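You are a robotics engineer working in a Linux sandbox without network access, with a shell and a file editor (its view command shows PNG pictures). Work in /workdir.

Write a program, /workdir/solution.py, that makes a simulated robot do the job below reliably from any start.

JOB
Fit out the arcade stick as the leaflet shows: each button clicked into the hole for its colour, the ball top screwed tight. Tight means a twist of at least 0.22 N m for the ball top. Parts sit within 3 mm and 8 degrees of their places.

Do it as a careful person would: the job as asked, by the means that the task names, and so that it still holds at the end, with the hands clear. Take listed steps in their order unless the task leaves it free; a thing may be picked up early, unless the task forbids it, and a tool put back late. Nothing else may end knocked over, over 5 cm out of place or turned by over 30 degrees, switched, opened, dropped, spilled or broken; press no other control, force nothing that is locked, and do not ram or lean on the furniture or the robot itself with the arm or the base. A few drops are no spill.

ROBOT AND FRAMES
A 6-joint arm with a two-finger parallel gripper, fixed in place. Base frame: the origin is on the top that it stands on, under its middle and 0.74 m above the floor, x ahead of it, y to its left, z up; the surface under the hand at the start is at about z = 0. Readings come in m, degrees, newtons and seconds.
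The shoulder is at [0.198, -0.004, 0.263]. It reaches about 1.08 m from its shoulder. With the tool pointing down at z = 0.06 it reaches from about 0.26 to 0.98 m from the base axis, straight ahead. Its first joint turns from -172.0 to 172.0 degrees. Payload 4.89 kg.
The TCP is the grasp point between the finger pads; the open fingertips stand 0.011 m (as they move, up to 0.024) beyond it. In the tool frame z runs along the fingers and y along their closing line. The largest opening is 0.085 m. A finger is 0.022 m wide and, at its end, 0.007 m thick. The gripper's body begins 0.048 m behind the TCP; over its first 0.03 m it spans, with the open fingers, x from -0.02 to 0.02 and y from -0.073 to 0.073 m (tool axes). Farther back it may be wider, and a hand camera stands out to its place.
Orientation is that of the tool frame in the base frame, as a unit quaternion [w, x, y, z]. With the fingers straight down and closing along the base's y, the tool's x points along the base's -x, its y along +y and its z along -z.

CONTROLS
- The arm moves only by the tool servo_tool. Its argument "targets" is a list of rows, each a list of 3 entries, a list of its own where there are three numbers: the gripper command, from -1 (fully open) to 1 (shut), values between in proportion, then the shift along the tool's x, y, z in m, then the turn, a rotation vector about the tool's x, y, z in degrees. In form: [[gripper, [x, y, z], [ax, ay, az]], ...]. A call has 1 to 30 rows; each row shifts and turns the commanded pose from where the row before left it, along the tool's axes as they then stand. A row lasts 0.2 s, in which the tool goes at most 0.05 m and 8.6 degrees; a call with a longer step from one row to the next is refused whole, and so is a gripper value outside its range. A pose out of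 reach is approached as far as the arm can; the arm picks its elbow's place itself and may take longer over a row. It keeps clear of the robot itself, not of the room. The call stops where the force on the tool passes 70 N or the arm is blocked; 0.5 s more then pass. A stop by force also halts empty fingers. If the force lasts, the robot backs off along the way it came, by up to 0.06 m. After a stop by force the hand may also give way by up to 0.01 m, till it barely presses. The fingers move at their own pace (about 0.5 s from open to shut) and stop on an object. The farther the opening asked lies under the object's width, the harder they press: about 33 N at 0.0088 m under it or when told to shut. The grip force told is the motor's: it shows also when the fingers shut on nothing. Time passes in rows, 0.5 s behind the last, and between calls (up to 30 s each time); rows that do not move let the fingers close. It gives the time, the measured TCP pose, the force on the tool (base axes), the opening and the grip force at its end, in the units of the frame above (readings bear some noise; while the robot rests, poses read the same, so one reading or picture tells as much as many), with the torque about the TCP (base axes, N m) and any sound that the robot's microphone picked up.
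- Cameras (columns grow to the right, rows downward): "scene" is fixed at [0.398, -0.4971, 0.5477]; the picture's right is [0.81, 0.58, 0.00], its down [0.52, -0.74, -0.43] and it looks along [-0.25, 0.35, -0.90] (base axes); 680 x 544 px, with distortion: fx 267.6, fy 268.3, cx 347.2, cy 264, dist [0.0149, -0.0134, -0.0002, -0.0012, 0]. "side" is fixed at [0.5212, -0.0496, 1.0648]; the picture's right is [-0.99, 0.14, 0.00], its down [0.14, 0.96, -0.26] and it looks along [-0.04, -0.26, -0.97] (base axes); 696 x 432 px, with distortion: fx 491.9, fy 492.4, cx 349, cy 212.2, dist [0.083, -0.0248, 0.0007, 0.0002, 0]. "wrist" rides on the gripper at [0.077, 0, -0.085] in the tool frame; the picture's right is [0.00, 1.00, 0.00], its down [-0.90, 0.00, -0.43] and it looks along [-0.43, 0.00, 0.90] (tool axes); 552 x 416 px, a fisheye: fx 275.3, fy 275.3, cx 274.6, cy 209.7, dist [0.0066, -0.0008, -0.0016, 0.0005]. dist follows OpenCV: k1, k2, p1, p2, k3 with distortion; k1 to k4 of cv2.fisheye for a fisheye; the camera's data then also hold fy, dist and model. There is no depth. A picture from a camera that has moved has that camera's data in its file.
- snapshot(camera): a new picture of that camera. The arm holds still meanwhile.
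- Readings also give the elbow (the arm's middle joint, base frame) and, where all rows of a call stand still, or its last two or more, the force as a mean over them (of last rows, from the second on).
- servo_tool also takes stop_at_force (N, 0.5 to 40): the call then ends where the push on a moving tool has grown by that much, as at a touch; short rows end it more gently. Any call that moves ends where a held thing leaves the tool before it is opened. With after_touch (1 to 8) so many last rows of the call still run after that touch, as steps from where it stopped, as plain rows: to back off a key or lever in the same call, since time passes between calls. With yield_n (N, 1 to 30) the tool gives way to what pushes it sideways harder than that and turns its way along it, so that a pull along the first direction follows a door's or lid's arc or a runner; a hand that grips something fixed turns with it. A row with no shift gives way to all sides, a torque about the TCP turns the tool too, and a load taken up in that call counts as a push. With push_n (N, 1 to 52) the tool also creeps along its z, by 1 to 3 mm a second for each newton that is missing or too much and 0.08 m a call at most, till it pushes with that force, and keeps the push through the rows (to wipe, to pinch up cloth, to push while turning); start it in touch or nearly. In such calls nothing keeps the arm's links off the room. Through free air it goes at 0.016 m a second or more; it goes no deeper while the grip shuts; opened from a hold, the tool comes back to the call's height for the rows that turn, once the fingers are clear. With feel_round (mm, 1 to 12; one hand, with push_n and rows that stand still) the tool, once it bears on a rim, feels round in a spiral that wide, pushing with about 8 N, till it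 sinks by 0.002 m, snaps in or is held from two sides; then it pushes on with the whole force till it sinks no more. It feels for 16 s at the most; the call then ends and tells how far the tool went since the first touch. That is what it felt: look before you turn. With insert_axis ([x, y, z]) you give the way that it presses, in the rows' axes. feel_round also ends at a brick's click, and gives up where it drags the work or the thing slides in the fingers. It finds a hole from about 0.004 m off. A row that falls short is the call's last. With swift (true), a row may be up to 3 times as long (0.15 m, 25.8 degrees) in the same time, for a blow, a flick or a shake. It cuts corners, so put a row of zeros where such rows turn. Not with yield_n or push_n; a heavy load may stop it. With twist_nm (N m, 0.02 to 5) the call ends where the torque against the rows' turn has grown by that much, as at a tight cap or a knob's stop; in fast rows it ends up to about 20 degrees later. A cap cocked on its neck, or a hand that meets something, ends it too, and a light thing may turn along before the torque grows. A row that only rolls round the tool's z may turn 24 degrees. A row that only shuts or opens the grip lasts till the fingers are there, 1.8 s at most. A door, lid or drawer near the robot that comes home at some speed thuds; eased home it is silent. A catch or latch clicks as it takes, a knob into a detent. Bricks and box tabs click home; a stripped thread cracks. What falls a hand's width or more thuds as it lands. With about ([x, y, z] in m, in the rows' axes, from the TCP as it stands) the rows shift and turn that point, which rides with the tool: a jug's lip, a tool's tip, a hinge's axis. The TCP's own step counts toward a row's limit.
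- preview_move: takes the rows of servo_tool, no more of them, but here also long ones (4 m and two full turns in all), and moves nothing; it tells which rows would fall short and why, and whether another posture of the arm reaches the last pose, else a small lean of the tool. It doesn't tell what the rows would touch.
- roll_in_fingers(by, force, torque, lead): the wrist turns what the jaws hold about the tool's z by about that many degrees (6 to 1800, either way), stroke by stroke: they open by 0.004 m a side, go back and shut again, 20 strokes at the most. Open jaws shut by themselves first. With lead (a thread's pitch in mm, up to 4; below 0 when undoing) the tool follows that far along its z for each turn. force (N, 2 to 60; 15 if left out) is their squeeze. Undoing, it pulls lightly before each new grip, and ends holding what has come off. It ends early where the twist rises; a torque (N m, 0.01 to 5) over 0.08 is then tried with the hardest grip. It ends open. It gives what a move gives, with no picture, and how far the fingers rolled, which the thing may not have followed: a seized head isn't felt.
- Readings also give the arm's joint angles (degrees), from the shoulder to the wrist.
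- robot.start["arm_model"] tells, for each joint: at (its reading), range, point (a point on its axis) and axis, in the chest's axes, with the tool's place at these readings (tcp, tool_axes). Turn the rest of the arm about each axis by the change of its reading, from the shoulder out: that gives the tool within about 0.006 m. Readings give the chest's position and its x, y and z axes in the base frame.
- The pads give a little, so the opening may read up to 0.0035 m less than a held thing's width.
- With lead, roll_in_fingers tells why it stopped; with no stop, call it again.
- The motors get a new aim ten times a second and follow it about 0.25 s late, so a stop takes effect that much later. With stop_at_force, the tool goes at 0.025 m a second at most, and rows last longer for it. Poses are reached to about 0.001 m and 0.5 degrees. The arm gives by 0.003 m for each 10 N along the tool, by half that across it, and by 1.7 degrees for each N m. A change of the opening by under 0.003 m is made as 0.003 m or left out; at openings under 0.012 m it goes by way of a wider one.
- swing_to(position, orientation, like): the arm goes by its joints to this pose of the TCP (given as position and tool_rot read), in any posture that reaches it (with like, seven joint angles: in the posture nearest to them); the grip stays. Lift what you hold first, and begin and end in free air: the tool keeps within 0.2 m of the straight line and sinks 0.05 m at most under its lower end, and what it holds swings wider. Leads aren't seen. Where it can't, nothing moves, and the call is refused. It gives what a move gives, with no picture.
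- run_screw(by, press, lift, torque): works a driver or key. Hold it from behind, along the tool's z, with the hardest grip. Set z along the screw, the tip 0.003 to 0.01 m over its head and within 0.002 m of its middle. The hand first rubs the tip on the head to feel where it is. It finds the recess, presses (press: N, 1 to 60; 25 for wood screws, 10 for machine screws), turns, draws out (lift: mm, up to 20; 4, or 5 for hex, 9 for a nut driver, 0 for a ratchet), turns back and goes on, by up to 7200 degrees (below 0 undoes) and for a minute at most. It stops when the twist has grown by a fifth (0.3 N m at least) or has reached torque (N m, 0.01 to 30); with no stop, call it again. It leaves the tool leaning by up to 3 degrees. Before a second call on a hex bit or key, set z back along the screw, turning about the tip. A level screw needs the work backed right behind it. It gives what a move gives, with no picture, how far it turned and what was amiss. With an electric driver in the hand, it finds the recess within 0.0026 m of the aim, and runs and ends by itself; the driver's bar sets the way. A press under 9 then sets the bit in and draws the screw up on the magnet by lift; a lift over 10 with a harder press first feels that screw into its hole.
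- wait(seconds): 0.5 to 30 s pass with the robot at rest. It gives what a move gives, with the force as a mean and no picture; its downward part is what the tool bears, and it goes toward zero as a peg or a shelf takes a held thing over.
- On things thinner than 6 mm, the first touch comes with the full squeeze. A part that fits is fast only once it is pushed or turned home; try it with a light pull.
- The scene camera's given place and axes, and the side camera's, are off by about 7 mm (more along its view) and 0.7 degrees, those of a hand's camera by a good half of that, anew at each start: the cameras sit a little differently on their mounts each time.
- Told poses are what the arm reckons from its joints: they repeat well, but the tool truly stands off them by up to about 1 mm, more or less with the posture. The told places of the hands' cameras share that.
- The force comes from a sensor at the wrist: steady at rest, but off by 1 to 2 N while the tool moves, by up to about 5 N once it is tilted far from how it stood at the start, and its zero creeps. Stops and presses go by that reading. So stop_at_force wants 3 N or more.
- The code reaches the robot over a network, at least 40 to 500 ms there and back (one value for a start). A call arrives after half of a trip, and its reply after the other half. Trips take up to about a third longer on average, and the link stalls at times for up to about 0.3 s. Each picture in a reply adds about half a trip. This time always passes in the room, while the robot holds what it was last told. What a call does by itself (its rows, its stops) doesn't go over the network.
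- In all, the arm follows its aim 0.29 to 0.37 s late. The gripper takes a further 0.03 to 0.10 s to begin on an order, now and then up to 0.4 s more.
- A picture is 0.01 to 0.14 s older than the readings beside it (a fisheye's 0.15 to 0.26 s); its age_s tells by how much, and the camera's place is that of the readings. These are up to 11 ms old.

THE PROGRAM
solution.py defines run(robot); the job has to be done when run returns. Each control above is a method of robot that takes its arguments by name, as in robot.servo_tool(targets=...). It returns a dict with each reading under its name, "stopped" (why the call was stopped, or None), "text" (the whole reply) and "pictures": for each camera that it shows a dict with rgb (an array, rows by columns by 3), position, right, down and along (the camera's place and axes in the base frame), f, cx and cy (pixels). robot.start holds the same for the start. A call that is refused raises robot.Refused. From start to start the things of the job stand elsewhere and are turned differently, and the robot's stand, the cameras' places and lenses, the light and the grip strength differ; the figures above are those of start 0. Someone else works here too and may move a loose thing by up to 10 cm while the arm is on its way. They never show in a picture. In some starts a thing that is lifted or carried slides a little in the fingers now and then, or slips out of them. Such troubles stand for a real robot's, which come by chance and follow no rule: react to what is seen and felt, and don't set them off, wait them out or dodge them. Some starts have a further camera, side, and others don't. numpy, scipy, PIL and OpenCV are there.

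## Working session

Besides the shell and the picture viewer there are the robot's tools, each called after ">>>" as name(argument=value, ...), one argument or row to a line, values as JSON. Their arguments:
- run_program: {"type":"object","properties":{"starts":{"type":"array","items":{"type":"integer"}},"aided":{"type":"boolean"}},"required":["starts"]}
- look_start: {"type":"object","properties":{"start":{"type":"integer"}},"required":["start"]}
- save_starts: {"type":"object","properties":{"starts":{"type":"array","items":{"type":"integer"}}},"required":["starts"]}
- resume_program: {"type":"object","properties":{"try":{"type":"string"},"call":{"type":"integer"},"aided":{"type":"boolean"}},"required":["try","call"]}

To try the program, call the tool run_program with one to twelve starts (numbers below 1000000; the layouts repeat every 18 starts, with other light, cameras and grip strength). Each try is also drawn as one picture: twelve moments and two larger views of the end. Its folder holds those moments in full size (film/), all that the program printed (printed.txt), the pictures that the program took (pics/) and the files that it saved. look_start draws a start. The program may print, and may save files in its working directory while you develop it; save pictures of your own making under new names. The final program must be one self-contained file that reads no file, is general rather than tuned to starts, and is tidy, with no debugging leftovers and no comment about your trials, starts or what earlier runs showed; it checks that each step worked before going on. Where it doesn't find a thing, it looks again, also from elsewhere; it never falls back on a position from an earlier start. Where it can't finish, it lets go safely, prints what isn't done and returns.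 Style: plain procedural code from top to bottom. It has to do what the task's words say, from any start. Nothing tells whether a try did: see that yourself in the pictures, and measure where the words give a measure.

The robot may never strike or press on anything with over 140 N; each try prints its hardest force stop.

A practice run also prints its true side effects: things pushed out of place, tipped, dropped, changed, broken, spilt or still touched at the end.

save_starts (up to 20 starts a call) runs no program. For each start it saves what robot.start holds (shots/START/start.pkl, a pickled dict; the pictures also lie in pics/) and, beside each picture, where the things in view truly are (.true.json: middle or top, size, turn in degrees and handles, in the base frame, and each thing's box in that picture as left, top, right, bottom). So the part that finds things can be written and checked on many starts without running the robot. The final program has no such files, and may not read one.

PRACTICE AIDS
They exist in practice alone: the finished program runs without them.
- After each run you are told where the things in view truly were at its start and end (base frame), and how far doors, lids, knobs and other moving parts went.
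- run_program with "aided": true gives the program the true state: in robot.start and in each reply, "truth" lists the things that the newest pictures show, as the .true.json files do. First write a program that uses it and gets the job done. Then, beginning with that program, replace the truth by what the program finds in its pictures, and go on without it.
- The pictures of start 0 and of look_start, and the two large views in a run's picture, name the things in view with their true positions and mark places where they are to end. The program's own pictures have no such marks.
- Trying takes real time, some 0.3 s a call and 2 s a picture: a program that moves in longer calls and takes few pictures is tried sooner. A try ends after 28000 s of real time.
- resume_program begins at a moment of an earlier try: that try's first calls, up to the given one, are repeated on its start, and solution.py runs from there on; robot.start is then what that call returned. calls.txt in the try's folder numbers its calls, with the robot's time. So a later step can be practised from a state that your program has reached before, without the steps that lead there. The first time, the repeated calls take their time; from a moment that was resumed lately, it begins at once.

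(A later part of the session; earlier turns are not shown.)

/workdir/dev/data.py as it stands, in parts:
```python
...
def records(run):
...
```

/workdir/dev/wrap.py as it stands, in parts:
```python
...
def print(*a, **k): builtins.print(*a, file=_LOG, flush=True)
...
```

```bash
cd /workdir && cat src/7_hand.py src/8_fit.py dev/wrap.py dev/build.sh dev/lg.sh
```

```text
# ---------------------------------------------------------------- taking and setting down

def open_width(kind):
    return 2 * SHAPES[kind].radius + 0.011


def hold_poses(kind, p, frames, lean, depth, aside):
    """Tool poses that hold a part at p; `frames` have the part's axis as z and the fingers' closing line as y."""
    shape = SHAPES[kind]
    axes = frames @ tool_axes(0, lean)
    return p + shape.grip * frames[..., 2] - axes @ [aside, 0, tip_reach(2 * shape.radius) - depth], axes


def stroke_gap(job, kind, p, axes, ignore):
    """Clearance of the fingers, open and closed on a part, at tool poses, and of the open hand on its way there."""
    gaps = [clearance(job, p, axes, 2 * SHAPES[kind].radius, ignore)]
    gaps += [clearance(job, p - back * axes[..., 2], axes, open_width(kind), ignore) for back in (0, 0.015, 0.03, STAND_OFF)]
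    return np.min(gaps, axis=0)


def tightness(gap):
    """A cost that grows as a clearance shrinks."""
    return np.where(gap > 0.0004, 60 * ramp(gap, 0.003, 0) + 25 * ramp(gap, 0.008, 0), np.inf)


def resting_places(job, part, tilt):
    """Free places on the panel or the mat for a part with this tilt, as (reference point, cost)."""
    shape = SHAPES[part.kind]
    height = {0: -shape.low}.get(tilt, shape.radius)
    on_panel = [(x, y) for x in (-0.12, -0.05) for y in (-0.06, 0.06)] + [(0.03, -0.075), (0.10, -0.07)]
    on_mat = [(s * x, y) for s in (-1, 1) for x in (0.21, 0.25, 0.29) for y in (-0.09, -0.045, 0, 0.045, 0.09)]
    spots = from_kit(job.kit, np.column_stack([on_panel + on_mat, np.zeros(len(on_panel + on_mat))]))
    spots[:, 2] = floor_height(job, spots)
    rings = spots[:, None] + np.vstack([r * circle(12) for r in (0, 0.012, 0.024, 0.036)]) + 0.008 * UP
    free = room_distance(job, rings, (part,)).min(1) > 0.0065
    rolls = tilt > 0
    places = [(spot + height * UP, 10.0 * ((i < len(on_panel)) == rolls) + 10 * np.linalg.norm(spot - part.p))
              for i, spot in enumerate(spots) if free[i]]
    return sorted(places, key=lambda place: place[1])[:6]


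def plan_release(job, part, hold, places, tilt, wrist):
    """The best tool pose to hold the part at one of the places, tilted so, as (cost, p, axes)."""
    frames = turn(UP, np.arange(0, 360, 15)) @ turn([0, 1, 0], np.copysign(tilt, hold[0]))
    best = (np.inf, None, None)
    for place, cost in places:
        p, axes = hold_poses(part.kind, place, frames, *hold)
        q = joints_for(p, axes)
        cost = cost + tightness(stroke_gap(job, part.kind, p, axes, (part, "shaft") if tilt == 0 and len(places) == 1 else (part,)))
        cost += 0.01 * angle_between(axes[..., 2], -UP) ** 2 + np.nan_to_num(2 * np.abs(q[:, 5] - wrist) + 20 * np.abs(np.cos(q[:, 4])))
        if cost.min() < best[0]:
            best = (cost.min(), p[cost.argmin()], axes[cost.argmin()])
    return best


def release_point(kind, seat):
    """Where a part's reference point is when the hand lets go of it at its seat."""
    return seat + {"button": 0.013, "sleeve": 0.001, "washer": 0.005, "ball": 0.0}[kind] * UP


def plan_move(job, part, seat):
    """How to take a part: so that it can go to its seat at once, else so that it can be set down more handily."""
    shape = SHAPES[part.kind]
    frames = frame_along(part.axis) @ turn(UP, np.arange(0, 360, 10))
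    if part.axis[2] < 0.99:
        level = unit(np.cross(UP, part.axis + 1e-6))
        frames = np.column_stack([np.cross(level, part.axis), level, part.axis]) @ turn(UP, np.arange(0, 360, 10))
    lying = {"button": 84, "sleeve": 90, "washer": 0, "ball": 45}[part.kind]
    wrist = joints_for(job.p, job.axes)[5]
    options = []
    for lean in [0, *np.outer([10, 20, 30, 42, 54, 66, 78, 90, 105, 120, 135], [1, -1]).ravel()]:
        for depth, aside, extra in [(shape.depths[0], 0, 0), (shape.depths[1], 0, 30), (0.003, -np.sign(lean) * 0.006, 50)]:
            p, axes = hold_poses(part.kind, part.p, frames, lean, depth, aside)
            tool_tilt = angle_between(axes[..., 2], -UP)
            p, axes, tool_tilt = p[tool_tilt < 68], axes[tool_tilt < 68], tool_tilt[tool_tilt < 68]
            if len(p):
                cost = tightness(stroke_gap(job, part.kind, p, axes, (part,))) + extra + 0.01 * tool_tilt ** 2 + 0.5 * abs(lean)
                cost += np.nan_to_num(2 * np.abs(joints_for(p, axes)[:, 5] - wrist)) + 40 * np.abs(axes[:, 2, 1])
                options.append((cost.min(), (lean, depth, aside), p[cost.argmin()], axes[cost.argmin()]))
    best = SimpleNamespace(cost=np.inf)
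    for cost, hold, p, axes in sorted(options, key=lambda option: option[0]):
        goals = [(0, [(release_point(part.kind, seat), 0)], 0)] if abs(hold[0]) <= shape.lean else []
        goals += [(60, None, 0), (200, None, lying)]
        for extra, places, tilt in goals:
            if cost + extra < best.cost:
                more, end_p, end_axes = plan_release(job, part, hold, places or resting_places(job, part, tilt), tilt, joints_for(p, axes)[5])
                if cost + extra + more < best.cost:
                    best = SimpleNamespace(cost=cost + extra + more, hold=hold, p=p, axes=axes, direct=places is not None,
                                           end_p=end_p, end_axes=end_axes)
    print("plan", part.kind, part.colour, best)  # DEV
    return best if np.isfinite(best.cost) else None


def holding(job):
    """Do the fingers stand at about the width of the held part?"""
    return -0.0045 < job.reading["opening"] - 2 * SHAPES[job.held.kind].radius < 0.003


def others_in_place(job, view, part):
    """Does a view show the part's loose neighbours where they are thought to be?"""
    for other in job.parts:
        near = other is not part and not other.fitted and np.linalg.norm(other.p - part.p) < 0.16 and other.score > 0.4
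        if near and in_sight(job, view.p[None], other.p, (other,))[0]:
            pixels = project(view, other.p + np.vstack([r * circle(8) for r in (0.003, 0.008, 0.014)]))[None]
            if sample(view.free, pixels).min() > 0.5 and sample(likeness(view, other.colour), pixels).mean() < 0.05:
                return False
    return True


def take(job, part, plan):
    """Takes hold of a part and lifts it."""
    set_opening(job, open_width(part.kind))
    if not travel(job, plan.p - STAND_OFF * plan.axes[:, 2], plan.axes):
        raise Setback("the way to the part was not free")
    view = look(job)
    seen = fit_outline([view], part.kind, part.colour, part.p, part.axis, [0.01, 0.01, 1e-4, 1e-5, 1e-5, 1e-5], reaches=(5, 3, 2, 2))
    print("before grasp", seen.p - part.p, seen.score)  # DEV
    if seen.score < 0.45 or np.linalg.norm(seen.p - part.p) > 0.003:
        raise Setback("the part has moved")
    if not others_in_place(job, view, part):
        list_parts(job, overview(job, NEAR_STATIONS))
        raise Setback("another part has moved")
    goal, part.p = plan.p + seen.p - part.p, seen.p
    aim_here(job)
    move_straight(job, goal - 0.034 * plan.axes[:, 2], plan.axes)
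    if not feel_to(job, goal):
        raise Setback("the fingers met something")
    settle(job, goal, plan.axes)
    job.held = part
    part.offset, part.held_axis = (part.p - job.p) @ job.axes * [1, 0, 1], unit(part.axis @ job.axes * [1, 0, 1])
    set_opening(job, 2 * SHAPES[part.kind].radius - 0.010)
    stand_still(job, 2)
    if not holding(job):
        raise Setback("the grip is not on the part")
    check_hold(job)
    rises = [0.05 * UP, -0.05 * plan.axes[:, 2]]
    rise = max(rises, key=lambda r: min(0.004, way_gap(job, line(goal, plan.axes, goal + r, plan.axes, 0.01)[2:], job.reading["opening"], (part,)).min()))
    if not move_straight(job, job.aim_p + rise, step=0.015) or not holding(job):
        raise Setback("the part was lost in lifting")


def check_hold(job):
    """Sees how the held part sits in the fingers."""
    part = job.held
    view = look(job)
    seen = fit_outline([view], part.kind, part.colour, job.p + job.axes @ part.offset, job.axes @ part.held_axis,
                       [0.003, 0.001, 0.003, 0.01, 0.1, 0.01] if part.kind != "ball" else [0.003, 0.001, 0.003, 1e-5, 1e-5, 1e-5], job.axes)
    print("in hand", part.kind, ((seen.p - job.p) @ job.axes - part.offset) * 1e3, seen.axis @ job.axes - part.held_axis, round(seen.score, 2))  # DEV


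def carry(job, p, axes):
    """Carries the held part to a tool pose."""
    if not travel(job, p, axes) or not holding(job):
        raise Setback("the part did not get there")


def let_go(job):
    """Opens the fingers and draws them back along the tool."""
    part = job.held
    part.p, part.axis, job.held = job.p + job.axes @ part.offset, job.axes @ part.held_axis, None
    set_opening(job, 2 * SHAPES[part.kind].radius + 0.007)
    stand_still(job)
    move_straight(job, job.aim_p - STAND_OFF * job.aim_axes[:, 2], step=0.015)


def set_down(job, p, axes):
    """Lowers the held part until it rests, and lets go."""
    carry(job, p + 0.03 * UP, axes)
    check_hold(job)
    aim_here(job)
    move_straight(job, p + 0.012 * UP, axes)
    feel_to(job, p - 0.004 * UP, 3.0)
    let_go(job)
# ---------------------------------------------------------------- fitting the parts

def held_point(job):
    return job.p + job.axes @ job.held.offset


def line_up(job, point, axes):
    """Brings the held part's reference point, in free air, exactly to a point."""
    for _ in range(3):
        aim_here(job)
        move_straight(job, point - axes @ job.held.offset, axes, step=0.015)
        look(job)
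        print("line up", (held_point(job) - point) * 1e3, angle_between(job.axes[:, 2], axes[:, 2]))  # DEV
        if np.linalg.norm((held_point(job) - point)[:2]) < 0.0003:
            break
    aim_here(job)


def lower_onto(job, plan, entry, goal):
    """Carries the held part over its seat and lowers it, feeling for the way if it catches. Heights are the reference point's."""
    carry(job, plan.end_p + (entry + 0.025 - goal[2]) * UP, plan.end_axes)
    check_hold(job)
    line_up(job, np.array([*goal[:2], entry + 0.004]), plan.end_axes)
    for _ in range(3):
        feel_to(job, job.aim_p + (goal[2] - held_point(job)[2]) * UP, 5.0)
        print("lowered", (held_point(job) - goal) * 1e3, job.stopped, job.reading["force"])  # DEV
        if not holding(job):
            raise Setback("the part was lost")
        if held_point(job)[2] < goal[2] + 0.002:
            return
        stand_still(job, 2, push_n=6, feel_round=3, insert_axis=(-UP @ job.axes).tolist())
        aim_here(job)
    raise Setback("the part did not go home")


def check_seat(job, part, seat):
    """Looks whether a part sits at its seat."""
    set_opening(job, FULL_OPENING)
    view = look(job)
    seen = fit_outline([view], part.kind, part.colour, seat, UP, [0.002, 0.002, 1e-4, 1e-5, 1e-5, 1e-5], reaches=(4, 3, 2))
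    print("seat", part.kind, part.colour, (seen.p - seat) * 1e3, seen.score)  # DEV
    part.p, part.axis = seat, UP


def fit_button(job, part, plan, seat):
    job.heard = ""
    lower_onto(job, plan, seat[2] - 0.002 - SHAPES["button"].low, release_point("button", seat))
    let_go(job)
    check_seat(job, part, seat)
    set_opening(job, 0)
    axes = tool_axes(np.degrees(np.arctan2(-job.axes[0, 1], job.axes[1, 1])))
    top = seat + (SHAPES["button"].high + tip_reach(0)) * UP
    aim_here(job)
    move_straight(job, top + 0.016 * UP, axes)
    feel_to(job, top - 0.004 * UP)
    print("touch", (job.p - top) * 1e3)  # DEV
    for force in (20, 28, 36):
        feel_to(job, job.aim_p - 0.018 * UP, force)
        print("press", force, (job.p - top) * 1e3, job.heard)  # DEV
        if "snap" in job.heard:
            break
    move_straight(job, top + 0.04 * UP)
    if "snap" not in job.heard:
        raise Setback("the button did not click")


def fit_over_shaft(job, part, plan, seat):
    lower_onto(job, plan, job.kit.origin[2] + PANEL_Z + SHAFT_HEIGHT - SHAPES[part.kind].low, release_point(part.kind, seat))
    let_go(job)
    check_seat(job, part, seat)


def fit_ball(job, part, plan, seat):
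    entry = job.kit.origin[2] + PANEL_Z + SHAFT_HEIGHT - SHAPES["ball"].low
    lower_onto(job, plan, entry, np.array([*seat[:2], entry - 0.003]))
    feel_to(job, job.aim_p - 0.006 * UP, 4.0)
    print("ball down", (held_point(job) - seat) * 1e3)  # DEV
    for _ in range(8):
        note_reading(job, job.robot.roll_in_fingers(by=720, force=20, torque=0.3, lead=1.0))
        print("rolled", (held_point(job) - seat) * 1e3, angle_between(job.axes[:, 2], -UP), job.reading["text"])  # DEV
        job.grip = 1 - 2 * job.reading["opening"] / FULL_OPENING
        aim_here(job)
        if "twist" in job.reading["text"]:
            break
        axes = tool_axes(np.degrees(np.arctan2(-job.axes[0, 1], job.axes[1, 1])))
        settle(job, np.array([*seat[:2], held_point(job)[2]]) - axes @ part.offset, axes)
    job.held = None
    move_straight(job, job.aim_p + STAND_OFF * UP, step=0.015)
    check_seat(job, part, seat)


def do_step(job, kind, colour, seat):
    """Finds the part for a step, stands it up or moves it into the open if need be, and fits it."""
    for _ in range(5):
        part = find_part(job, kind, colour)
        plan = plan_move(job, part, seat)
        if plan is None:
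            raise Setback("no way was found to take the part")
        take(job, part, plan)
        if plan.direct:
            {"button": fit_button, "sleeve": fit_over_shaft, "washer": fit_over_shaft, "ball": fit_ball}[kind](job, part, plan, seat)
            part.fitted = True
            return
        set_down(job, plan.end_p, plan.end_axes)
    raise Setback("the part could not be stood up")


def recover(job):
    """Gets the hand into free air and empty."""
    aim_here(job)
    if job.held is not None and holding(job):
        part = job.held
        move_straight(job, job.p + 0.04 * UP, step=0.015)
        lean = np.degrees(np.arctan2(part.held_axis[0], -part.held_axis[2]))
        _, p, axes = plan_release(job, part, (lean, SHAPES[part.kind].depths[0], 0), resting_places(job, part, 0), 0, joints_for(job.p, job.axes)[5])
        set_down(job, p, axes)
    else:
        job.held = None
        set_opening(job, max(job.reading["opening"], 0.045))
        move_straight(job, job.aim_p - 0.04 * job.aim_axes[:, 2], step=0.015)


def start_job(robot):
    job = SimpleNamespace(robot=robot, heard="", grip=-1.0, held=None, parts=[], kit=None, ball_in_doubt=False,
                          leaflet=SimpleNamespace(origin=np.array([0, LEAFLET_FOOT, 0]), heading=0.0, half=LEAFLET_HALF + 0.1))
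    note_reading(job, robot.start)
    aim_here(job)
    wrist = robot.start["pictures"]["wrist"]
    job.mount = SimpleNamespace(eye=(np.array(wrist["position"]) - job.p) @ job.axes, gaze=np.array(wrist["along"]) @ job.axes,
                                offset=np.zeros(3), shift=np.zeros(3), spin=np.zeros(3))
    return job


def run(robot):
    job = start_job(robot)
    job.kit = find_case(job)
    views = overview(job, NEAR_STATIONS)
    find_leaflet(job, views[len(views) // 2])
    calibrate(job, views)
    list_parts(job, views)
    print(job.kit, job.mount, job.leaflet, *job.parts, sep="\n")  # DEV
    for kind, colour, seat in STEPS:
        for _ in range(6):
            try:
                print("\n==", kind, colour, job.reading["time_s"])  # DEV
                do_step(job, kind, colour, from_kit(job.kit, seat))
                break
            except Setback as setback:
                print(f"SETBACK {colour} {kind}: {setback}", job.stopped)
                recover(job)
        else:
            return
    travel(job, *pose_aloft(job.p, job.axes, 0.3))


# ---- dev wrapper
import pickle, time, traceback, builtins
np.set_printoptions(precision=4, suppress=True, linewidth=200)
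_LOG = open("log.txt", "w")
def print(*a, **k): builtins.print(*a, file=_LOG, flush=True)
class _Spy:
    def __init__(s, robot):
        s._r = robot; s.start = robot.start; s.Refused = robot.Refused; s.truth = robot.start.get("truth"); s.n = 0
    def __getattr__(s, name):
        f = getattr(s._r, name)
        def call(**k):
            r = f(**k); s.n += 1
            if name == "snapshot": s.truth = r.get("truth"); s.last = k["camera"]
            elif name != "preview_move":
                extra = {a: b for a, b in r.items() if a not in ('time_s','position','tool_rot','force','torque','opening','grip_force','stopped','pictures','text','truth','joint angles','elbow','chest position','chest axes','arm_model',"joints allow a turn about the tool's z of",'mean force') and not a.startswith('stopped in')}
                builtins.print(s.n, name, len(k.get('targets', [])), {a: b for a, b in k.items() if a != 'targets'}, 't', r['time_s'], r['position'], 'F', r['force'], 'T', r['torque'], 'op', r['opening'], r['grip_force'], str(r['stopped'])[:90], extra, file=_CALLS, flush=True)
            return r
        return call
_CALLS = open("moves.txt", "w"); _VIEWS = open("views.pkl", "wb")
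_look = look
_tag = [""]; _count = [0]
def look(job):
    v = _look(job)
    v.index = _count[0]; _count[0] += 1
    d = {k: x for k, x in vars(v).items() if k not in ("rgb", "light", "maps") and np.size(x) < 100}
    st = {k: getattr(job, k) for k in ("kit", "mount", "leaflet", "held", "aim_p", "aim_axes", "parts")}
    st["parts"] = [SimpleNamespace(**{k: x for k, x in vars(q).items() if k != "views"}) for q in st["parts"]]
    st["held"] = st["held"] and SimpleNamespace(**{k: x for k, x in vars(st["held"]).items() if k != "views"})
    pickle.dump(dict(view=d, truth=job.robot.truth, tag=_tag[0] or "/".join(f.name for f in traceback.extract_stack()[-5:-1]), call=job.robot.n, t=job.reading["time_s"], **st), _VIEWS); _VIEWS.flush()
    return v
_run = run
def run(robot):
    t = time.time()
    try: _run(_Spy(robot))
    except Exception: traceback.print_exc(file=_LOG); _LOG.flush(); raise
    print("real time", round(time.time() - t), "cpu", round(time.process_time()))
#!/bin/sh
cd /workdir
if [ "$1" = final ]; then cat src/*.py > solution.py; else cat src/*.py $@ dev/wrap.py > solution.py; fi
python3 -m py_compile solution.py && wc -l solution.py
#!/bin/sh
sed 's/namespace//g; s/np.float64//g; s/np.float32//g; s/np.int64//g; s/array//g; s/  */ /g' $1/log.txt | grep -v '^ \[' | cut -c1-${2:-190}
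```

```bash
cd /workdir && ls runs | tail -5 && dev/lg.sh runs/011_start42 220 | tail -50; echo ------; dev/lg.sh runs/011_start47 220 | tail -50; cat dev/data.py
```

```text
010_start33
010_start34
011_start36
011_start42
011_start47
measure white 0 None
measure white 0 None
measure white 0 None
measure white 0 None
SETBACK white button: no white button was found None

== button white 478.9
measure white 2 ((kind='washer', colour='white', p=([ 0.9107, -0.2549, 0.0224]), axis=([-0., -0., 1.]), score=(0.778505517295723), least=(0.697116412925796)), ([0.78, 0.36, 0.3 , 0.3 , 0.3 , 0.29, 0.29, 0.29, 0.28, 0.25,
measure white 0 None
measure white 0 None
measure white 2 ((kind='washer', colour='white', p=([ 0.9108, -0.2549, 0.022 ]), axis=([-0., -0., 1.]), score=(0.7322651570690503), least=(0.6188980964891996)), ([0.73, 0.35, 0.3 , 0.3 , 0.29, 0.28, 0.28, 0.28, 0.26, 0.2
measure white 0 None
measure white 0 None
measure white 0 None
measure white 0 None
SETBACK white button: no white button was found None

== button white 556.0
measure white 2 ((kind='washer', colour='white', p=([ 0.9107, -0.2547, 0.022 ]), axis=([-0., -0., 1.]), score=(0.7302901775893595), least=(0.6148864099675374)), ([0.73, 0.35, 0.34, 0.3 , 0.3 , 0.29, 0.28, 0.27, 0.26, 0.2
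measure white 0 None
measure white 0 None
measure white 2 ((kind='washer', colour='white', p=([ 0.9107, -0.2547, 0.0217]), axis=([-0., -0., 1.]), score=(0.7762164273510319), least=(0.6915996393596872)), ([0.78, 0.37, 0.31, 0.31, 0.31, 0.29, 0.28, 0.26, 0.23, 0.2
measure white 0 None
measure white 0 None
measure white 0 None
measure white 0 None
SETBACK white button: no white button was found None

== button white 633.0
measure white 2 ((kind='washer', colour='white', p=([ 0.9105, -0.2548, 0.0224]), axis=([-0., -0., 1.]), score=(0.8299060075035627), least=(0.7561566816858672)), ([0.83, 0.36, 0.35, 0.33, 0.32, 0.31, 0.3 , 0.28, 0.28, 0.2
measure white 0 None
measure white 0 None
measure white 2 ((kind='washer', colour='white', p=([ 0.9106, -0.2548, 0.0222]), axis=([ 0., -0., 1.]), score=(0.7583292112512419), least=(0.6198272792785491)), ([0.76, 0.35, 0.3 , 0.3 , 0.29, 0.29, 0.28, 0.28, 0.28, 0.2
measure white 0 None
measure white 0 None
measure white 0 None
measure white 0 None
SETBACK white button: no white button was found None

== button white 710.0
measure white 2 ((kind='washer', colour='white', p=([ 0.9109, -0.2548, 0.0222]), axis=([ 0., -0., 1.]), score=(0.7317212976256673), least=(0.6317033024563724)), ([0.73, 0.36, 0.3 , 0.29, 0.28, 0.28, 0.28, 0.27, 0.26, 0.2
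measure white 0 None
measure white 0 None
measure white 2 ((kind='washer', colour='white', p=([ 0.9108, -0.2549, 0.022 ]), axis=([-0., -0., 1.]), score=(0.6961577878946874), least=(0.6121984156703036)), ([0.7 , 0.31, 0.3 , 0.29, 0.28, 0.27, 0.26, 0.26, 0.25, 0.2
measure white 0 None
measure white 0 None
measure white 0 None
measure white 0 None
SETBACK white button: no white button was found None
real time 667 cpu 59
------
== button red 213.8
measure red 2 ((kind='button', colour='red', p=([ 0.6169, -0.4531, 0.0165]), axis=([-0.6737, -0.7318, 0.1032]), score=(0.8488706946993723), least=(0.8431374976688599)), ([0.85, 0.59, 0.58, 0.52, 0.51, 0.49, 0.46, 0.45, 0
plan button red (cost=(70.5709106223571), hold=((-20), 0.005, 0), p=([ 0.6058, -0.4653, 0.0245]), axes=([[ 0.2961, 0.7357, 0.6091],
before grasp [0.0004 0.0005 0. ] 0.8012012219925706
in hand button [ 1.1814 -0.042 -1.0891] [ 0.0283 -0.0017 -0.0099] 0.87
in hand button [ 1.0316 0.0713 -0.7943] [ 0.0331 0.0021 -0.0115] 0.82
line up [-0.3662 -0.5732 -0.2061] 0.38570274509855373
line up [ 0.2419 0.4034 -0.1971] 0.37593051869417343
line up [ 0.3933 0.4211 -0.1715] 0.3510336117085996
lowered [0.6165 0.0695 0.0798] None [-0.2, -0.2, -0.3]
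seat button red [ 1.5116 -1.0056 -0.0063] 0.6034906826091992
touch [ 0.1111 -0.6039 0.7279]
press 20 [ 0.0111 -0.3039 -0.3721] snap

== button white 284.6
measure white 2 ((kind='button', colour='white', p=([ 0.8818, -0.1892, 0.0171]), axis=([0.661 , 0.7399, 0.125 ]), score=(0.8170289778768483), least=(0.7666884570234832)), ([0.82, 0.53, 0.45, 0.44, 0.44, 0.39, 0.39, 0.35,
plan button white (cost=(282.3527306747661), hold=((90), 0.0015, 0), p=([ 0.8829, -0.1937, 0.0384]), axes=([[ 0.661 , 0.7488, -0.0474],
before grasp [0.0001 0.0004 0. ] 0.8686345501735449
SETBACK white button: the fingers met something stopped in row 8: the force on the tool changed by as much as was asked; the commanded pose now lies on the row's line, as far along as the tool got

== button white 314.7
measure white 2 ((kind='button', colour='white', p=([ 0.8817, -0.1889, 0.0171]), axis=([0.6538, 0.7442, 0.1367]), score=(0.9306086353039689), least=(0.8861524710538989)), ([0.93, 0.7 , 0.6 , 0.59, 0.5 , 0.47, 0.39, 0.36,
plan button white (cost=(281.6255500124235), hold=((90), 0.0015, 0), p=([ 0.8826, -0.1936, 0.0384]), axes=([[ 0.6538, 0.7555, -0.0416],
before grasp [ 0.0002 0. -0. ] 0.8755746467270361
SETBACK white button: the fingers met something stopped in row 8: the force on the tool changed by as much as was asked; the commanded pose now lies on the row's line, as far along as the tool got

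== button white 345.9
measure white 2 ((kind='button', colour='white', p=([ 0.8819, -0.1891, 0.0171]), axis=([0.6588, 0.7422, 0.1233]), score=(0.9019728661094444), least=(0.8573002059442502)), ([0.9 , 0.69, 0.57, 0.56, 0.42, 0.39, 0.38, 0.37,
plan button white (cost=(280.95867822163024), hold=((90), 0.0015, 0), p=([ 0.883 , -0.1936, 0.0384]), axes=([[ 0.6588, 0.7507, -0.0493],
before grasp [-0. -0. -0.] 0.8723837622187334
SETBACK white button: the fingers met something stopped in row 9: the force on the tool changed by as much as was asked; the commanded pose now lies on the row's line, as far along as the tool got

== button white 378.0
measure white 2 ((kind='button', colour='white', p=([ 0.8818, -0.1889, 0.0167]), axis=([0.6543, 0.7449, 0.1302]), score=(0.944222155632261), least=(0.9313803862816137)), ([0.94, 0.72, 0.6 , 0.59, 0.52, 0.49, 0.41, 0.4 , 
plan button white (cost=(289.8615671863961), hold=((90), 0.0015, 0), p=([ 0.8828, -0.1935, 0.038 ]), axes=([[ 0.6543, 0.7549, -0.0458],
before grasp [0. 0.0001 0. ] 0.8566528080482666
SETBACK white button: the fingers met something stopped in row 10: the force on the tool changed by as much as was asked; the commanded pose now lies on the row's line, as far along as the tool got

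== button white 410.0
measure white 2 ((kind='button', colour='white', p=([ 0.8819, -0.189 , 0.0171]), axis=([0.6596, 0.7402, 0.1302]), score=(0.940889288314471), least=(0.9113278299904721)), ([0.94, 0.69, 0.58, 0.56, 0.47, 0.44, 0.39, 0.37, 
plan button white (cost=(282.035167523157), hold=((90), 0.0015, 0), p=([ 0.8828, -0.1937, 0.0384]), axes=([[ 0.6596, 0.7503, -0.0443],
before grasp [0.0001 0.0001 0. ] 0.8677879316864164
SETBACK white button: the fingers met something stopped in row 9: the force on the tool changed by as much as was asked; the commanded pose now lies on the row's line, as far along as the tool got

== button white 441.0
measure white 2 ((kind='button', colour='white', p=([ 0.8817, -0.189 , 0.0169]), axis=([0.6522, 0.7442, 0.144 ]), score=(0.9392667375655315), least=(0.9109977919497572)), ([0.94, 0.68, 0.6 , 0.58, 0.53, 0.49, 0.39, 0.37,
plan button white (cost=(289.7532785864805), hold=((90), 0.0015, 0), p=([ 0.8826, -0.1939, 0.0382]), axes=([[ 0.6522, 0.7571, -0.0371],
before grasp [-0.0001 0.0001 0. ] 0.8130850304108428
SETBACK white button: the fingers met something stopped in row 10: the force on the tool changed by as much as was asked; the commanded pose now lies on the row's line, as far along as the tool got
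real time 364 cpu 22
import sys,glob,pickle,json,cv2,numpy as np,os
sys.path.insert(0,'/workdir/dev')
from types import SimpleNamespace
np.set_printoptions(precision=4, suppress=True, linewidth=200)
def src():
    g={}
    for f in sorted(glob.glob('/workdir/src/*.py')):
        exec(compile(open(f).read(),f,'exec'),g)
    return g
G=src()
def records(run):
    if isinstance(run,int): run=glob.glob(f'/workdir/runs/{run:03d}_*')[0]
    f=open(run+'/views.pkl','rb');R=[]
    while True:
        try: R.append(pickle.load(f))
        except EOFError: break
    files=sorted(glob.glob(run+'/pics/*_wrist.png'),key=lambda s:int(os.path.basename(s).split('_')[0]))
    files=[x for x in files if int(os.path.basename(x).split('_')[0])>0]
    for r in R:
        r['file']=files[r['view']['index']] if r['view']['index']<len(files) else None; r['run']=run
    return R
def view(r):
    v=SimpleNamespace(**r['view'])
    v.rgb=np.ascontiguousarray(cv2.imread(r['file'])[:,:,::-1]).astype(np.float32)/255
    v.light=v.rgb**2.2;v.maps={}
    v.free=G['unhidden'](v)
    return v
def bgr(x): return np.ascontiguousarray((np.clip(x,0,1)*255).astype(np.uint8)[:,:,::-1])
def runs010():
    C=pickle.load(open('/workdir/dev/cal010.pkl','rb'))
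    for run,(k,m) in C.items():
        R=records(run);m=SimpleNamespace(shift=m[:3],spin=m[3:6],offset=m[6:],eye=R[0]['eye'],gaze=R[0]['gaze'])
        for r in R:
            r['kit']=k;r['mount']=m;v=SimpleNamespace(**r['view']);v.focal=v.told_focal;G['place_camera'](v,m);r['view']=vars(v)
        yield run,R

def kc(name):
    n=name.split()[0]
    return {'dust':('washer','white'),'ball':('ball','red'),'shaft':('sleeve','brass')}.get(n,('button',n))
def draw(v,part,size=90,k=3,centre=None):
    u=G['project'](v,part.p if centre is None else centre);c=cv2.resize(cv2.getRectSubPix(bgr(v.rgb),(size,size),(float(u[0]),float(u[1]))),None,fx=k,fy=k,interpolation=cv2.INTER_CUBIC)
    for q in G['outline'](v,part.kind,part.p,part.axis)[1]:
        w=(q-u+size/2)*k-0.5;cv2.circle(c,(int(round(w[0]*8)),int(round(w[1]*8))),5,(255,0,255),-1,cv2.LINE_AA,3)
    return c
```

```bash
cd /workdir; nproc; free -g
```

```text
2
               total        used        free      shared  buff/cache   available
Mem:               3           0           3           0           0           3
Swap:              0           0           0
```

```bash
cd /workdir && dev/lg.sh runs/011_start42 260 | sed -n 1,90p; ls runs/011_start42 runs/011_start42/film
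```

```text
(origin=([ 0.6313, -0.2555, 0.0005]), heading=(180.10352152867847)) (eye=([ 0.0768, 0. , -0.085 ]), gaze=([-0.4298, -0.0001, 0.903 ]), offset=([ 0.0001, -0.0008, 0.0003]), shift=([-0.001 , -0.0007, 0.0019]), spin=([-0.0049, 0.001 , 0.0016])) (origin=([0.004, 0

== button white 34.9
measure white 2 ((kind='button', colour='white', p=([ 0.3098, -0.2389, 0.0324]), axis=([ 0., -0., 1.]), score=(0.9770904101414032), least=(0.9109655788643571)), ([0.98, 0.55, 0.53, 0.5 , 0.47, 0.47, 0.46, 0.46, 0.45, 0.43, 0.42, 0.39]))
plan button white (cost=(3.4548624721464867), hold=(0, 0.005, 0), p=([ 0.3098, -0.2389, 0.0507]), axes=([[ 1., -0., -0.],
before grasp [-0.0005 -0.0002 0. ] 0.9687821836899294
in hand button [-0.1699 0.1309 0.2124] [-0.0349 -0.0002 0.0006] 0.9
in hand button [ 0.4336 0.1203 -0.064 ] [-0.0172 -0.0005 0.0001] 1.03
line up [ 0.0418 -1.2623 0.4047] 0.22917857272616363
line up [0.0807 0.3797 0.2018] 0.36219458468458515
line up [-0.0245 0.1452 0.1035] 0.22907242645334758
lowered [-0.3318 -0.1757 0.1936] None [-2.4, 0.3, 0.6]
seat button white [-1.4902 -0.2017 -0.0037] 0.6684859532104288
touch [ 0.5537 -0.3248 0.6239]
press 20 [ 0.4537 -0.3248 -0.5761] snap

== button yellow 86.1
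measure yellow 2 ((kind='button', colour='yellow', p=([ 0.419 , -0.0632, 0.0174]), axis=([0.0599, 0.9902, 0.1264]), score=(0.9289312850384909), least=(0.9239481153073319)), ([0.93, 0.72, 0.64, 0.57, 0.5 , 0.49, 0.46, 0.38, 0.38, 0.38, 0.36]))
plan button yellow (cost=(126.81759646679018), hold=((42), 0.005, 0), p=([ 0.4197, -0.0512, 0.0312]), axes=([[ 0.0457, 0.9982, -0.0394],
before grasp [-0. 0.0009 0.0001] 0.7586082198314279
in hand button [ 0.9658 0.294 -0.6031] [-0.0116 -0.0004 -0.0104] 0.83
in hand button [ 0.5499 0.3242 -0.0952] [ 0.0057 -0.0003 0.0052] 1.07
measure yellow 2 ((kind='button', colour='yellow', p=([ 0.6018, -0.1804, 0.0844]), axis=([ 0., -0., 1.]), score=(1.0050741778259789), least=(0.8540327606657183)), ([1.01, 0.7 , 0.53, 0.52, 0.52, 0.51, 0.51, 0.5 , 0.48, 0.46]))
plan button yellow (cost=(0.23350905791479187), hold=(0, 0.005, 0), p=([ 0.6018, -0.1804, 0.1027]), axes=([[ 1., -0., -0.],
before grasp [-0.0004 -0.0001 0. ] 1.0340456990132567
in hand button [-0.7409 -0.0431 0.1258] [-0.0459 0.0019 0.0008] 1.02
in hand button [-0.2338 0.2125 0.0061] [-0.0318 -0.0003 0.0003] 1.03
line up [-0.0248 -0.1066 0.3677] 0.2292697219414684
lowered [ 0.2958 -0.2847 -0.2427] None [-0.1, -0.4, 0.4]
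seat button yellow [-1.0373 0.194 0.0091] 0.8260077040521651
touch [ 0.4411 -0.6908 0.8239]
press 20 [ 0.5411 -0.7908 -0.3761] snap

== button orange 172.2
measure orange 2 ((kind='button', colour='orange', p=([ 0.2539, -0.3162, 0.0246]), axis=([0., 0., 1.]), score=(0.8556321176956341), least=(0.7620108302701053)), ([0.86, 0.57, 0.48, 0.46, 0.46, 0.46, 0.45, 0.44, 0.41, 0.39]))
plan button orange (cost=(3.482670375011526), hold=(0, 0.005, 0), p=([ 0.2539, -0.3162, 0.0429]), axes=([[ 0.9848, 0.1736, -0. ],
before grasp [-0.0001 -0.0002 -0. ] 0.8498458879639802
in hand button [0.1826 0.2163 0.3248] [-0.0161 -0.0009 0.0001] 0.79
in hand button [-0.2609 0.2453 0.6455] [-0.0208 -0.0003 0.0001] 0.88
line up [ 0.0264 -0.3605 -0.5705] 0.3439040093062436
line up [-0.007 0.0954 0.3433] 0.4727113294295999
lowered [ 0.1599 -0.0221 -0.4016] None [-0.2, -0.1, 0.4]
seat button orange [-0.8291 -0.3458 -0.0002] 0.8108914844916834
touch [ 0.0412 -1.0567 0.6239]
press 20 [-0.2588 -0.9567 -0.3761] snap

== button red 218.8
measure red 2 ((kind='button', colour='red', p=([ 0.4062, -0.1575, 0.0328]), axis=([ 0., -0., 1.]), score=(0.964417895368356), least=(0.8826568097345984)), ([0.96, 0.67, 0.61, 0.54, 0.47, 0.47, 0.45, 0.44, 0.43, 0.4 , 0.4 ]))
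plan button red (cost=(1.9717716116575639), hold=(0, 0.005, 0), p=([ 0.4062, -0.1575, 0.0511]), axes=([[ 0., 1., -0.],
before grasp [-0.0003 -0. -0. ] 0.9012066550460661
in hand button [-3.3219 0.2727 6.1124] [ 0.1413 -0.0013 0.0098] 0.58
in hand button [-0.3012 0.062 0.7795] [-0.0181 0.0007 0.0002] 0.85
line up [-0.8976 0.5288 0.3708] 8.537736462515939e-07
line up [0.0024 0.0288 0.1708] 8.537736462515939e-07
lowered [ 0.2888 -0.2 0.1013] None [0.2, -0.2, 0.0]
seat button red [-0.6895 -0.6843 -0.0002] 0.8082086526100308
touch [-0.0335 0.8773 0.7239]
press 20 [ 0.1665 0.7773 -0.2761] snap

== button white 267.7
measure white 2 ((kind='button', colour='white', p=([ 0.3437, -0.0689, 0.0171]), axis=([-0.0357, 0.9917, 0.1236]), score=(1.0034292242680043), least=(0.9898517174677144)), ([1. , 0.64, 0.59, 0.59, 0.59, 0.51, 0.49, 0.47, 0.46, 0.45, 0.43, 0.37, 0.29]))
plan button white (cost=(126.54525887159724), hold=((42), 0.005, 0), p=([ 0.3433, -0.0569, 0.0309]), axes=([[-0.0272, 0.9994, 0.0236],
before grasp [ 0.0002 -0.0003 0. ] 0.6850952096436177
in hand button [ 0.4393 0.2414 -1.5986] [-0.0041 0. -0.0037] 0.44
in hand button [ 0.4167 0.4401 -1.2815] [-0.0141 0.0001 -0.0126] 0.81
measure white 3 ((kind='washer', colour='white', p=([ 0.5754, -0.2151, 0.0835]), axis=([-0., -0., 1.]), score=(0.14800091109758706), least=(0.09420241516301461)), ([0.15, 0.13, 0.12, 0.11, 0.11, 0.08, 0.06, 0.05, 0.04, 0.04, 0.04, 0.03, 0.03]))
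measure white 2 ((kind='button', colour='white', p=([ 0.6061, -0.1807, 0.0906]), axis=([0., 0., 1.]), score=(0.2871529939179009), least=(0.14741548755520612)), ([0.29, 0.24, 0.22, 0.17, 0.17, 0.17, 0.16, 0.16, 0.14, 0.13, 0.11, 0.09]))
measure white 2 ((kind='washer', colour='white', p=([ 0.9106, -0.255 , 0.0224]), axis=([ 0., -0., 1.]), score=(0.7736650655710076), least=(0.6594017895568963)), ([0.77, 0.37, 0.31, 0.3 , 0.29, 0.29, 0.29, 0.28, 0.26, 0.25, 0.21, 0.15]))
measure white 0 None
measure white 2 ((kind='washer', colour='white', p=([ 0.9107, -0.2548, 0.0219]), axis=([-0., -0., 1.]), score=(0.7704233768173634), least=(0.6850448728418437)), ([0.77, 0.35, 0.3 , 0.28, 0.28, 0.28, 0.27, 0.26, 0.26, 0.22, 0.21, 0.16]))
measure white 0 None
measure white 0 None
measure white 0 None
measure white 0 None
SETBACK white button: no white button was found None

== button white 401.7
measure white 2 ((kind='washer', colour='white', p=([ 0.9106, -0.2547, 0.0221]), axis=([ 0., -0., 1.]), score=(0.7794355093619265), least=(0.7102663192267731)), ([0.78, 0.37, 0.31, 0.31, 0.3 , 0.3 , 0.3 , 0.29, 0.29, 0.29, 0.21, 0.17]))
measure white 0 None
measure white 0 None
measure white 2 ((kind='washer', colour='white', p=([ 0.9105, -0.2549, 0.022 ]), axis=([-0., -0., 1.]), score=(0.7410815043714879), least=(0.644991060597015)), ([0.74, 0.33, 0.3 , 0.29, 0.29, 0.29, 0.28, 0.27, 0.27, 0.26, 0.22, 0.16]))
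measure white 0 None
measure white 0 None
measure white 0 None
measure white 0 None
SETBACK white button: no white button was found None

== button white 478.9
measure white 2 ((kind='washer', colour='white', p=([ 0.9107, -0.2549, 0.0224]), axis=([-0., -0., 1.]), score=(0.778505517295723), least=(0.697116412925796)), ([0.78, 0.36, 0.3 , 0.3 , 0.3 , 0.29, 0.29, 0.29, 0.28, 0.25, 0.2 , 0.16]))
measure white 0 None
runs/011_start42:
calls.txt
film
film.png
log.txt
moves.txt
pics
printed.txt
solution.py
views.pkl

runs/011_start42/film:
00_0s.png
01_40s.png
02_65s.png
03_104s.png
04_135s.png
05_192s.png
06_239s.png
07_334s.png
08_418s.png
09_581s.png
10_688s.png
11_788s.png
```

```bash
cd /workdir && cat dev/mont.py && cat > /tmp/a.py <<'E'
from data import *
R=records('/workdir/runs/011_start42')
for i,r in enumerate(R):
    if 260<r['t']<360: print(i,r['t'],r['tag'],r['file'][-20:])
sel=[r for r in R if 280<r['t']<335][:9]
ims=[cv2.imread(r['file']) for r in sel]
while len(ims)<9: ims.append(ims[0]*0)
cv2.imwrite('/tmp/m.png',np.vstack([np.hstack(ims[i:i+3]) for i in (0,3,6)]))
E
cd dev && PYTHONPATH=. python3 /tmp/a.py
```

```text
import cv2,sys,numpy as np
def mont(files,cols,out,w=None):
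    ims=[cv2.imread(f) if isinstance(f,str) else f for f in files]
    H=max(i.shape[0] for i in ims);W=max(i.shape[1] for i in ims)
    rows=(len(ims)+cols-1)//cols
    M=np.zeros((rows*H,cols*W,3),np.uint8)
    for k,i in enumerate(ims):
        M[k//cols*H:k//cols*H+i.shape[0],k%cols*W:k%cols*W+i.shape[1]]=i
    if w: M=cv2.resize(M,(w,int(M.shape[0]*w/M.shape[1])),interpolation=cv2.INTER_AREA)
    cv2.imwrite(out,M)
if __name__=='__main__':
    mont(sys.argv[3:],int(sys.argv[2]),sys.argv[1])Traceback (most recent call last):
  File "/tmp/a.py", line 1, in <module>
    from data import *
  File "/workdir/dev/data.py", line 1, in <module>
    import sys,glob,pickle,json,cv2,numpy as np,os
ModuleNotFoundError: No module named 'cv2'
```

View /tmp/m.png

```text
The path /tmp/m.png does not exist. Please provide a valid path.
```

```bash
cd /workdir/dev && echo $PYTHONPATH; cat > /workdir/dev/py <<'E'
#!/bin/sh
PYTHONPATH=/workdir/dev:$PYTHONPATH exec python3 "$@"
E
chmod +x /workdir/dev/py; ./py /tmp/a.py
```

```text
48 272.4 do_step/find_part/measure/go_and_look 2/pics/217_wrist.png
49 275.4 do_step/find_part/measure/go_and_look 2/pics/219_wrist.png
50 280.6 run/run/do_step/take 2/pics/222_wrist.png
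51 291.2 run/do_step/take/check_hold 2/pics/231_wrist.png
52 299.4 run/do_step/set_down/check_hold 2/pics/236_wrist.png
53 312.0 do_step/find_part/measure/go_and_look 2/pics/244_wrist.png
54 316.1 do_step/find_part/measure/go_and_look 2/pics/247_wrist.png
55 319.6 do_step/find_part/measure/go_and_look 2/pics/249_wrist.png
56 323.2 do_step/find_part/overview/go_and_look 2/pics/251_wrist.png
57 326.2 do_step/find_part/overview/go_and_look 2/pics/253_wrist.png
58 329.1 do_step/find_part/overview/go_and_look 2/pics/255_wrist.png
59 333.8 do_step/find_part/measure/go_and_look 2/pics/258_wrist.png
60 337.9 do_step/find_part/measure/go_and_look 2/pics/260_wrist.png
61 341.4 do_step/find_part/measure/go_and_look 2/pics/262_wrist.png
62 345.4 do_step/find_part/measure/go_and_look 2/pics/264_wrist.png
63 350.3 do_step/find_part/overview/go_and_look 2/pics/266_wrist.png
64 353.3 do_step/find_part/overview/go_and_look 2/pics/269_wrist.png
65 356.3 do_step/find_part/overview/go_and_look 2/pics/271_wrist.png
66 359.2 do_step/find_part/overview/go_and_look 2/pics/273_wrist.png
```

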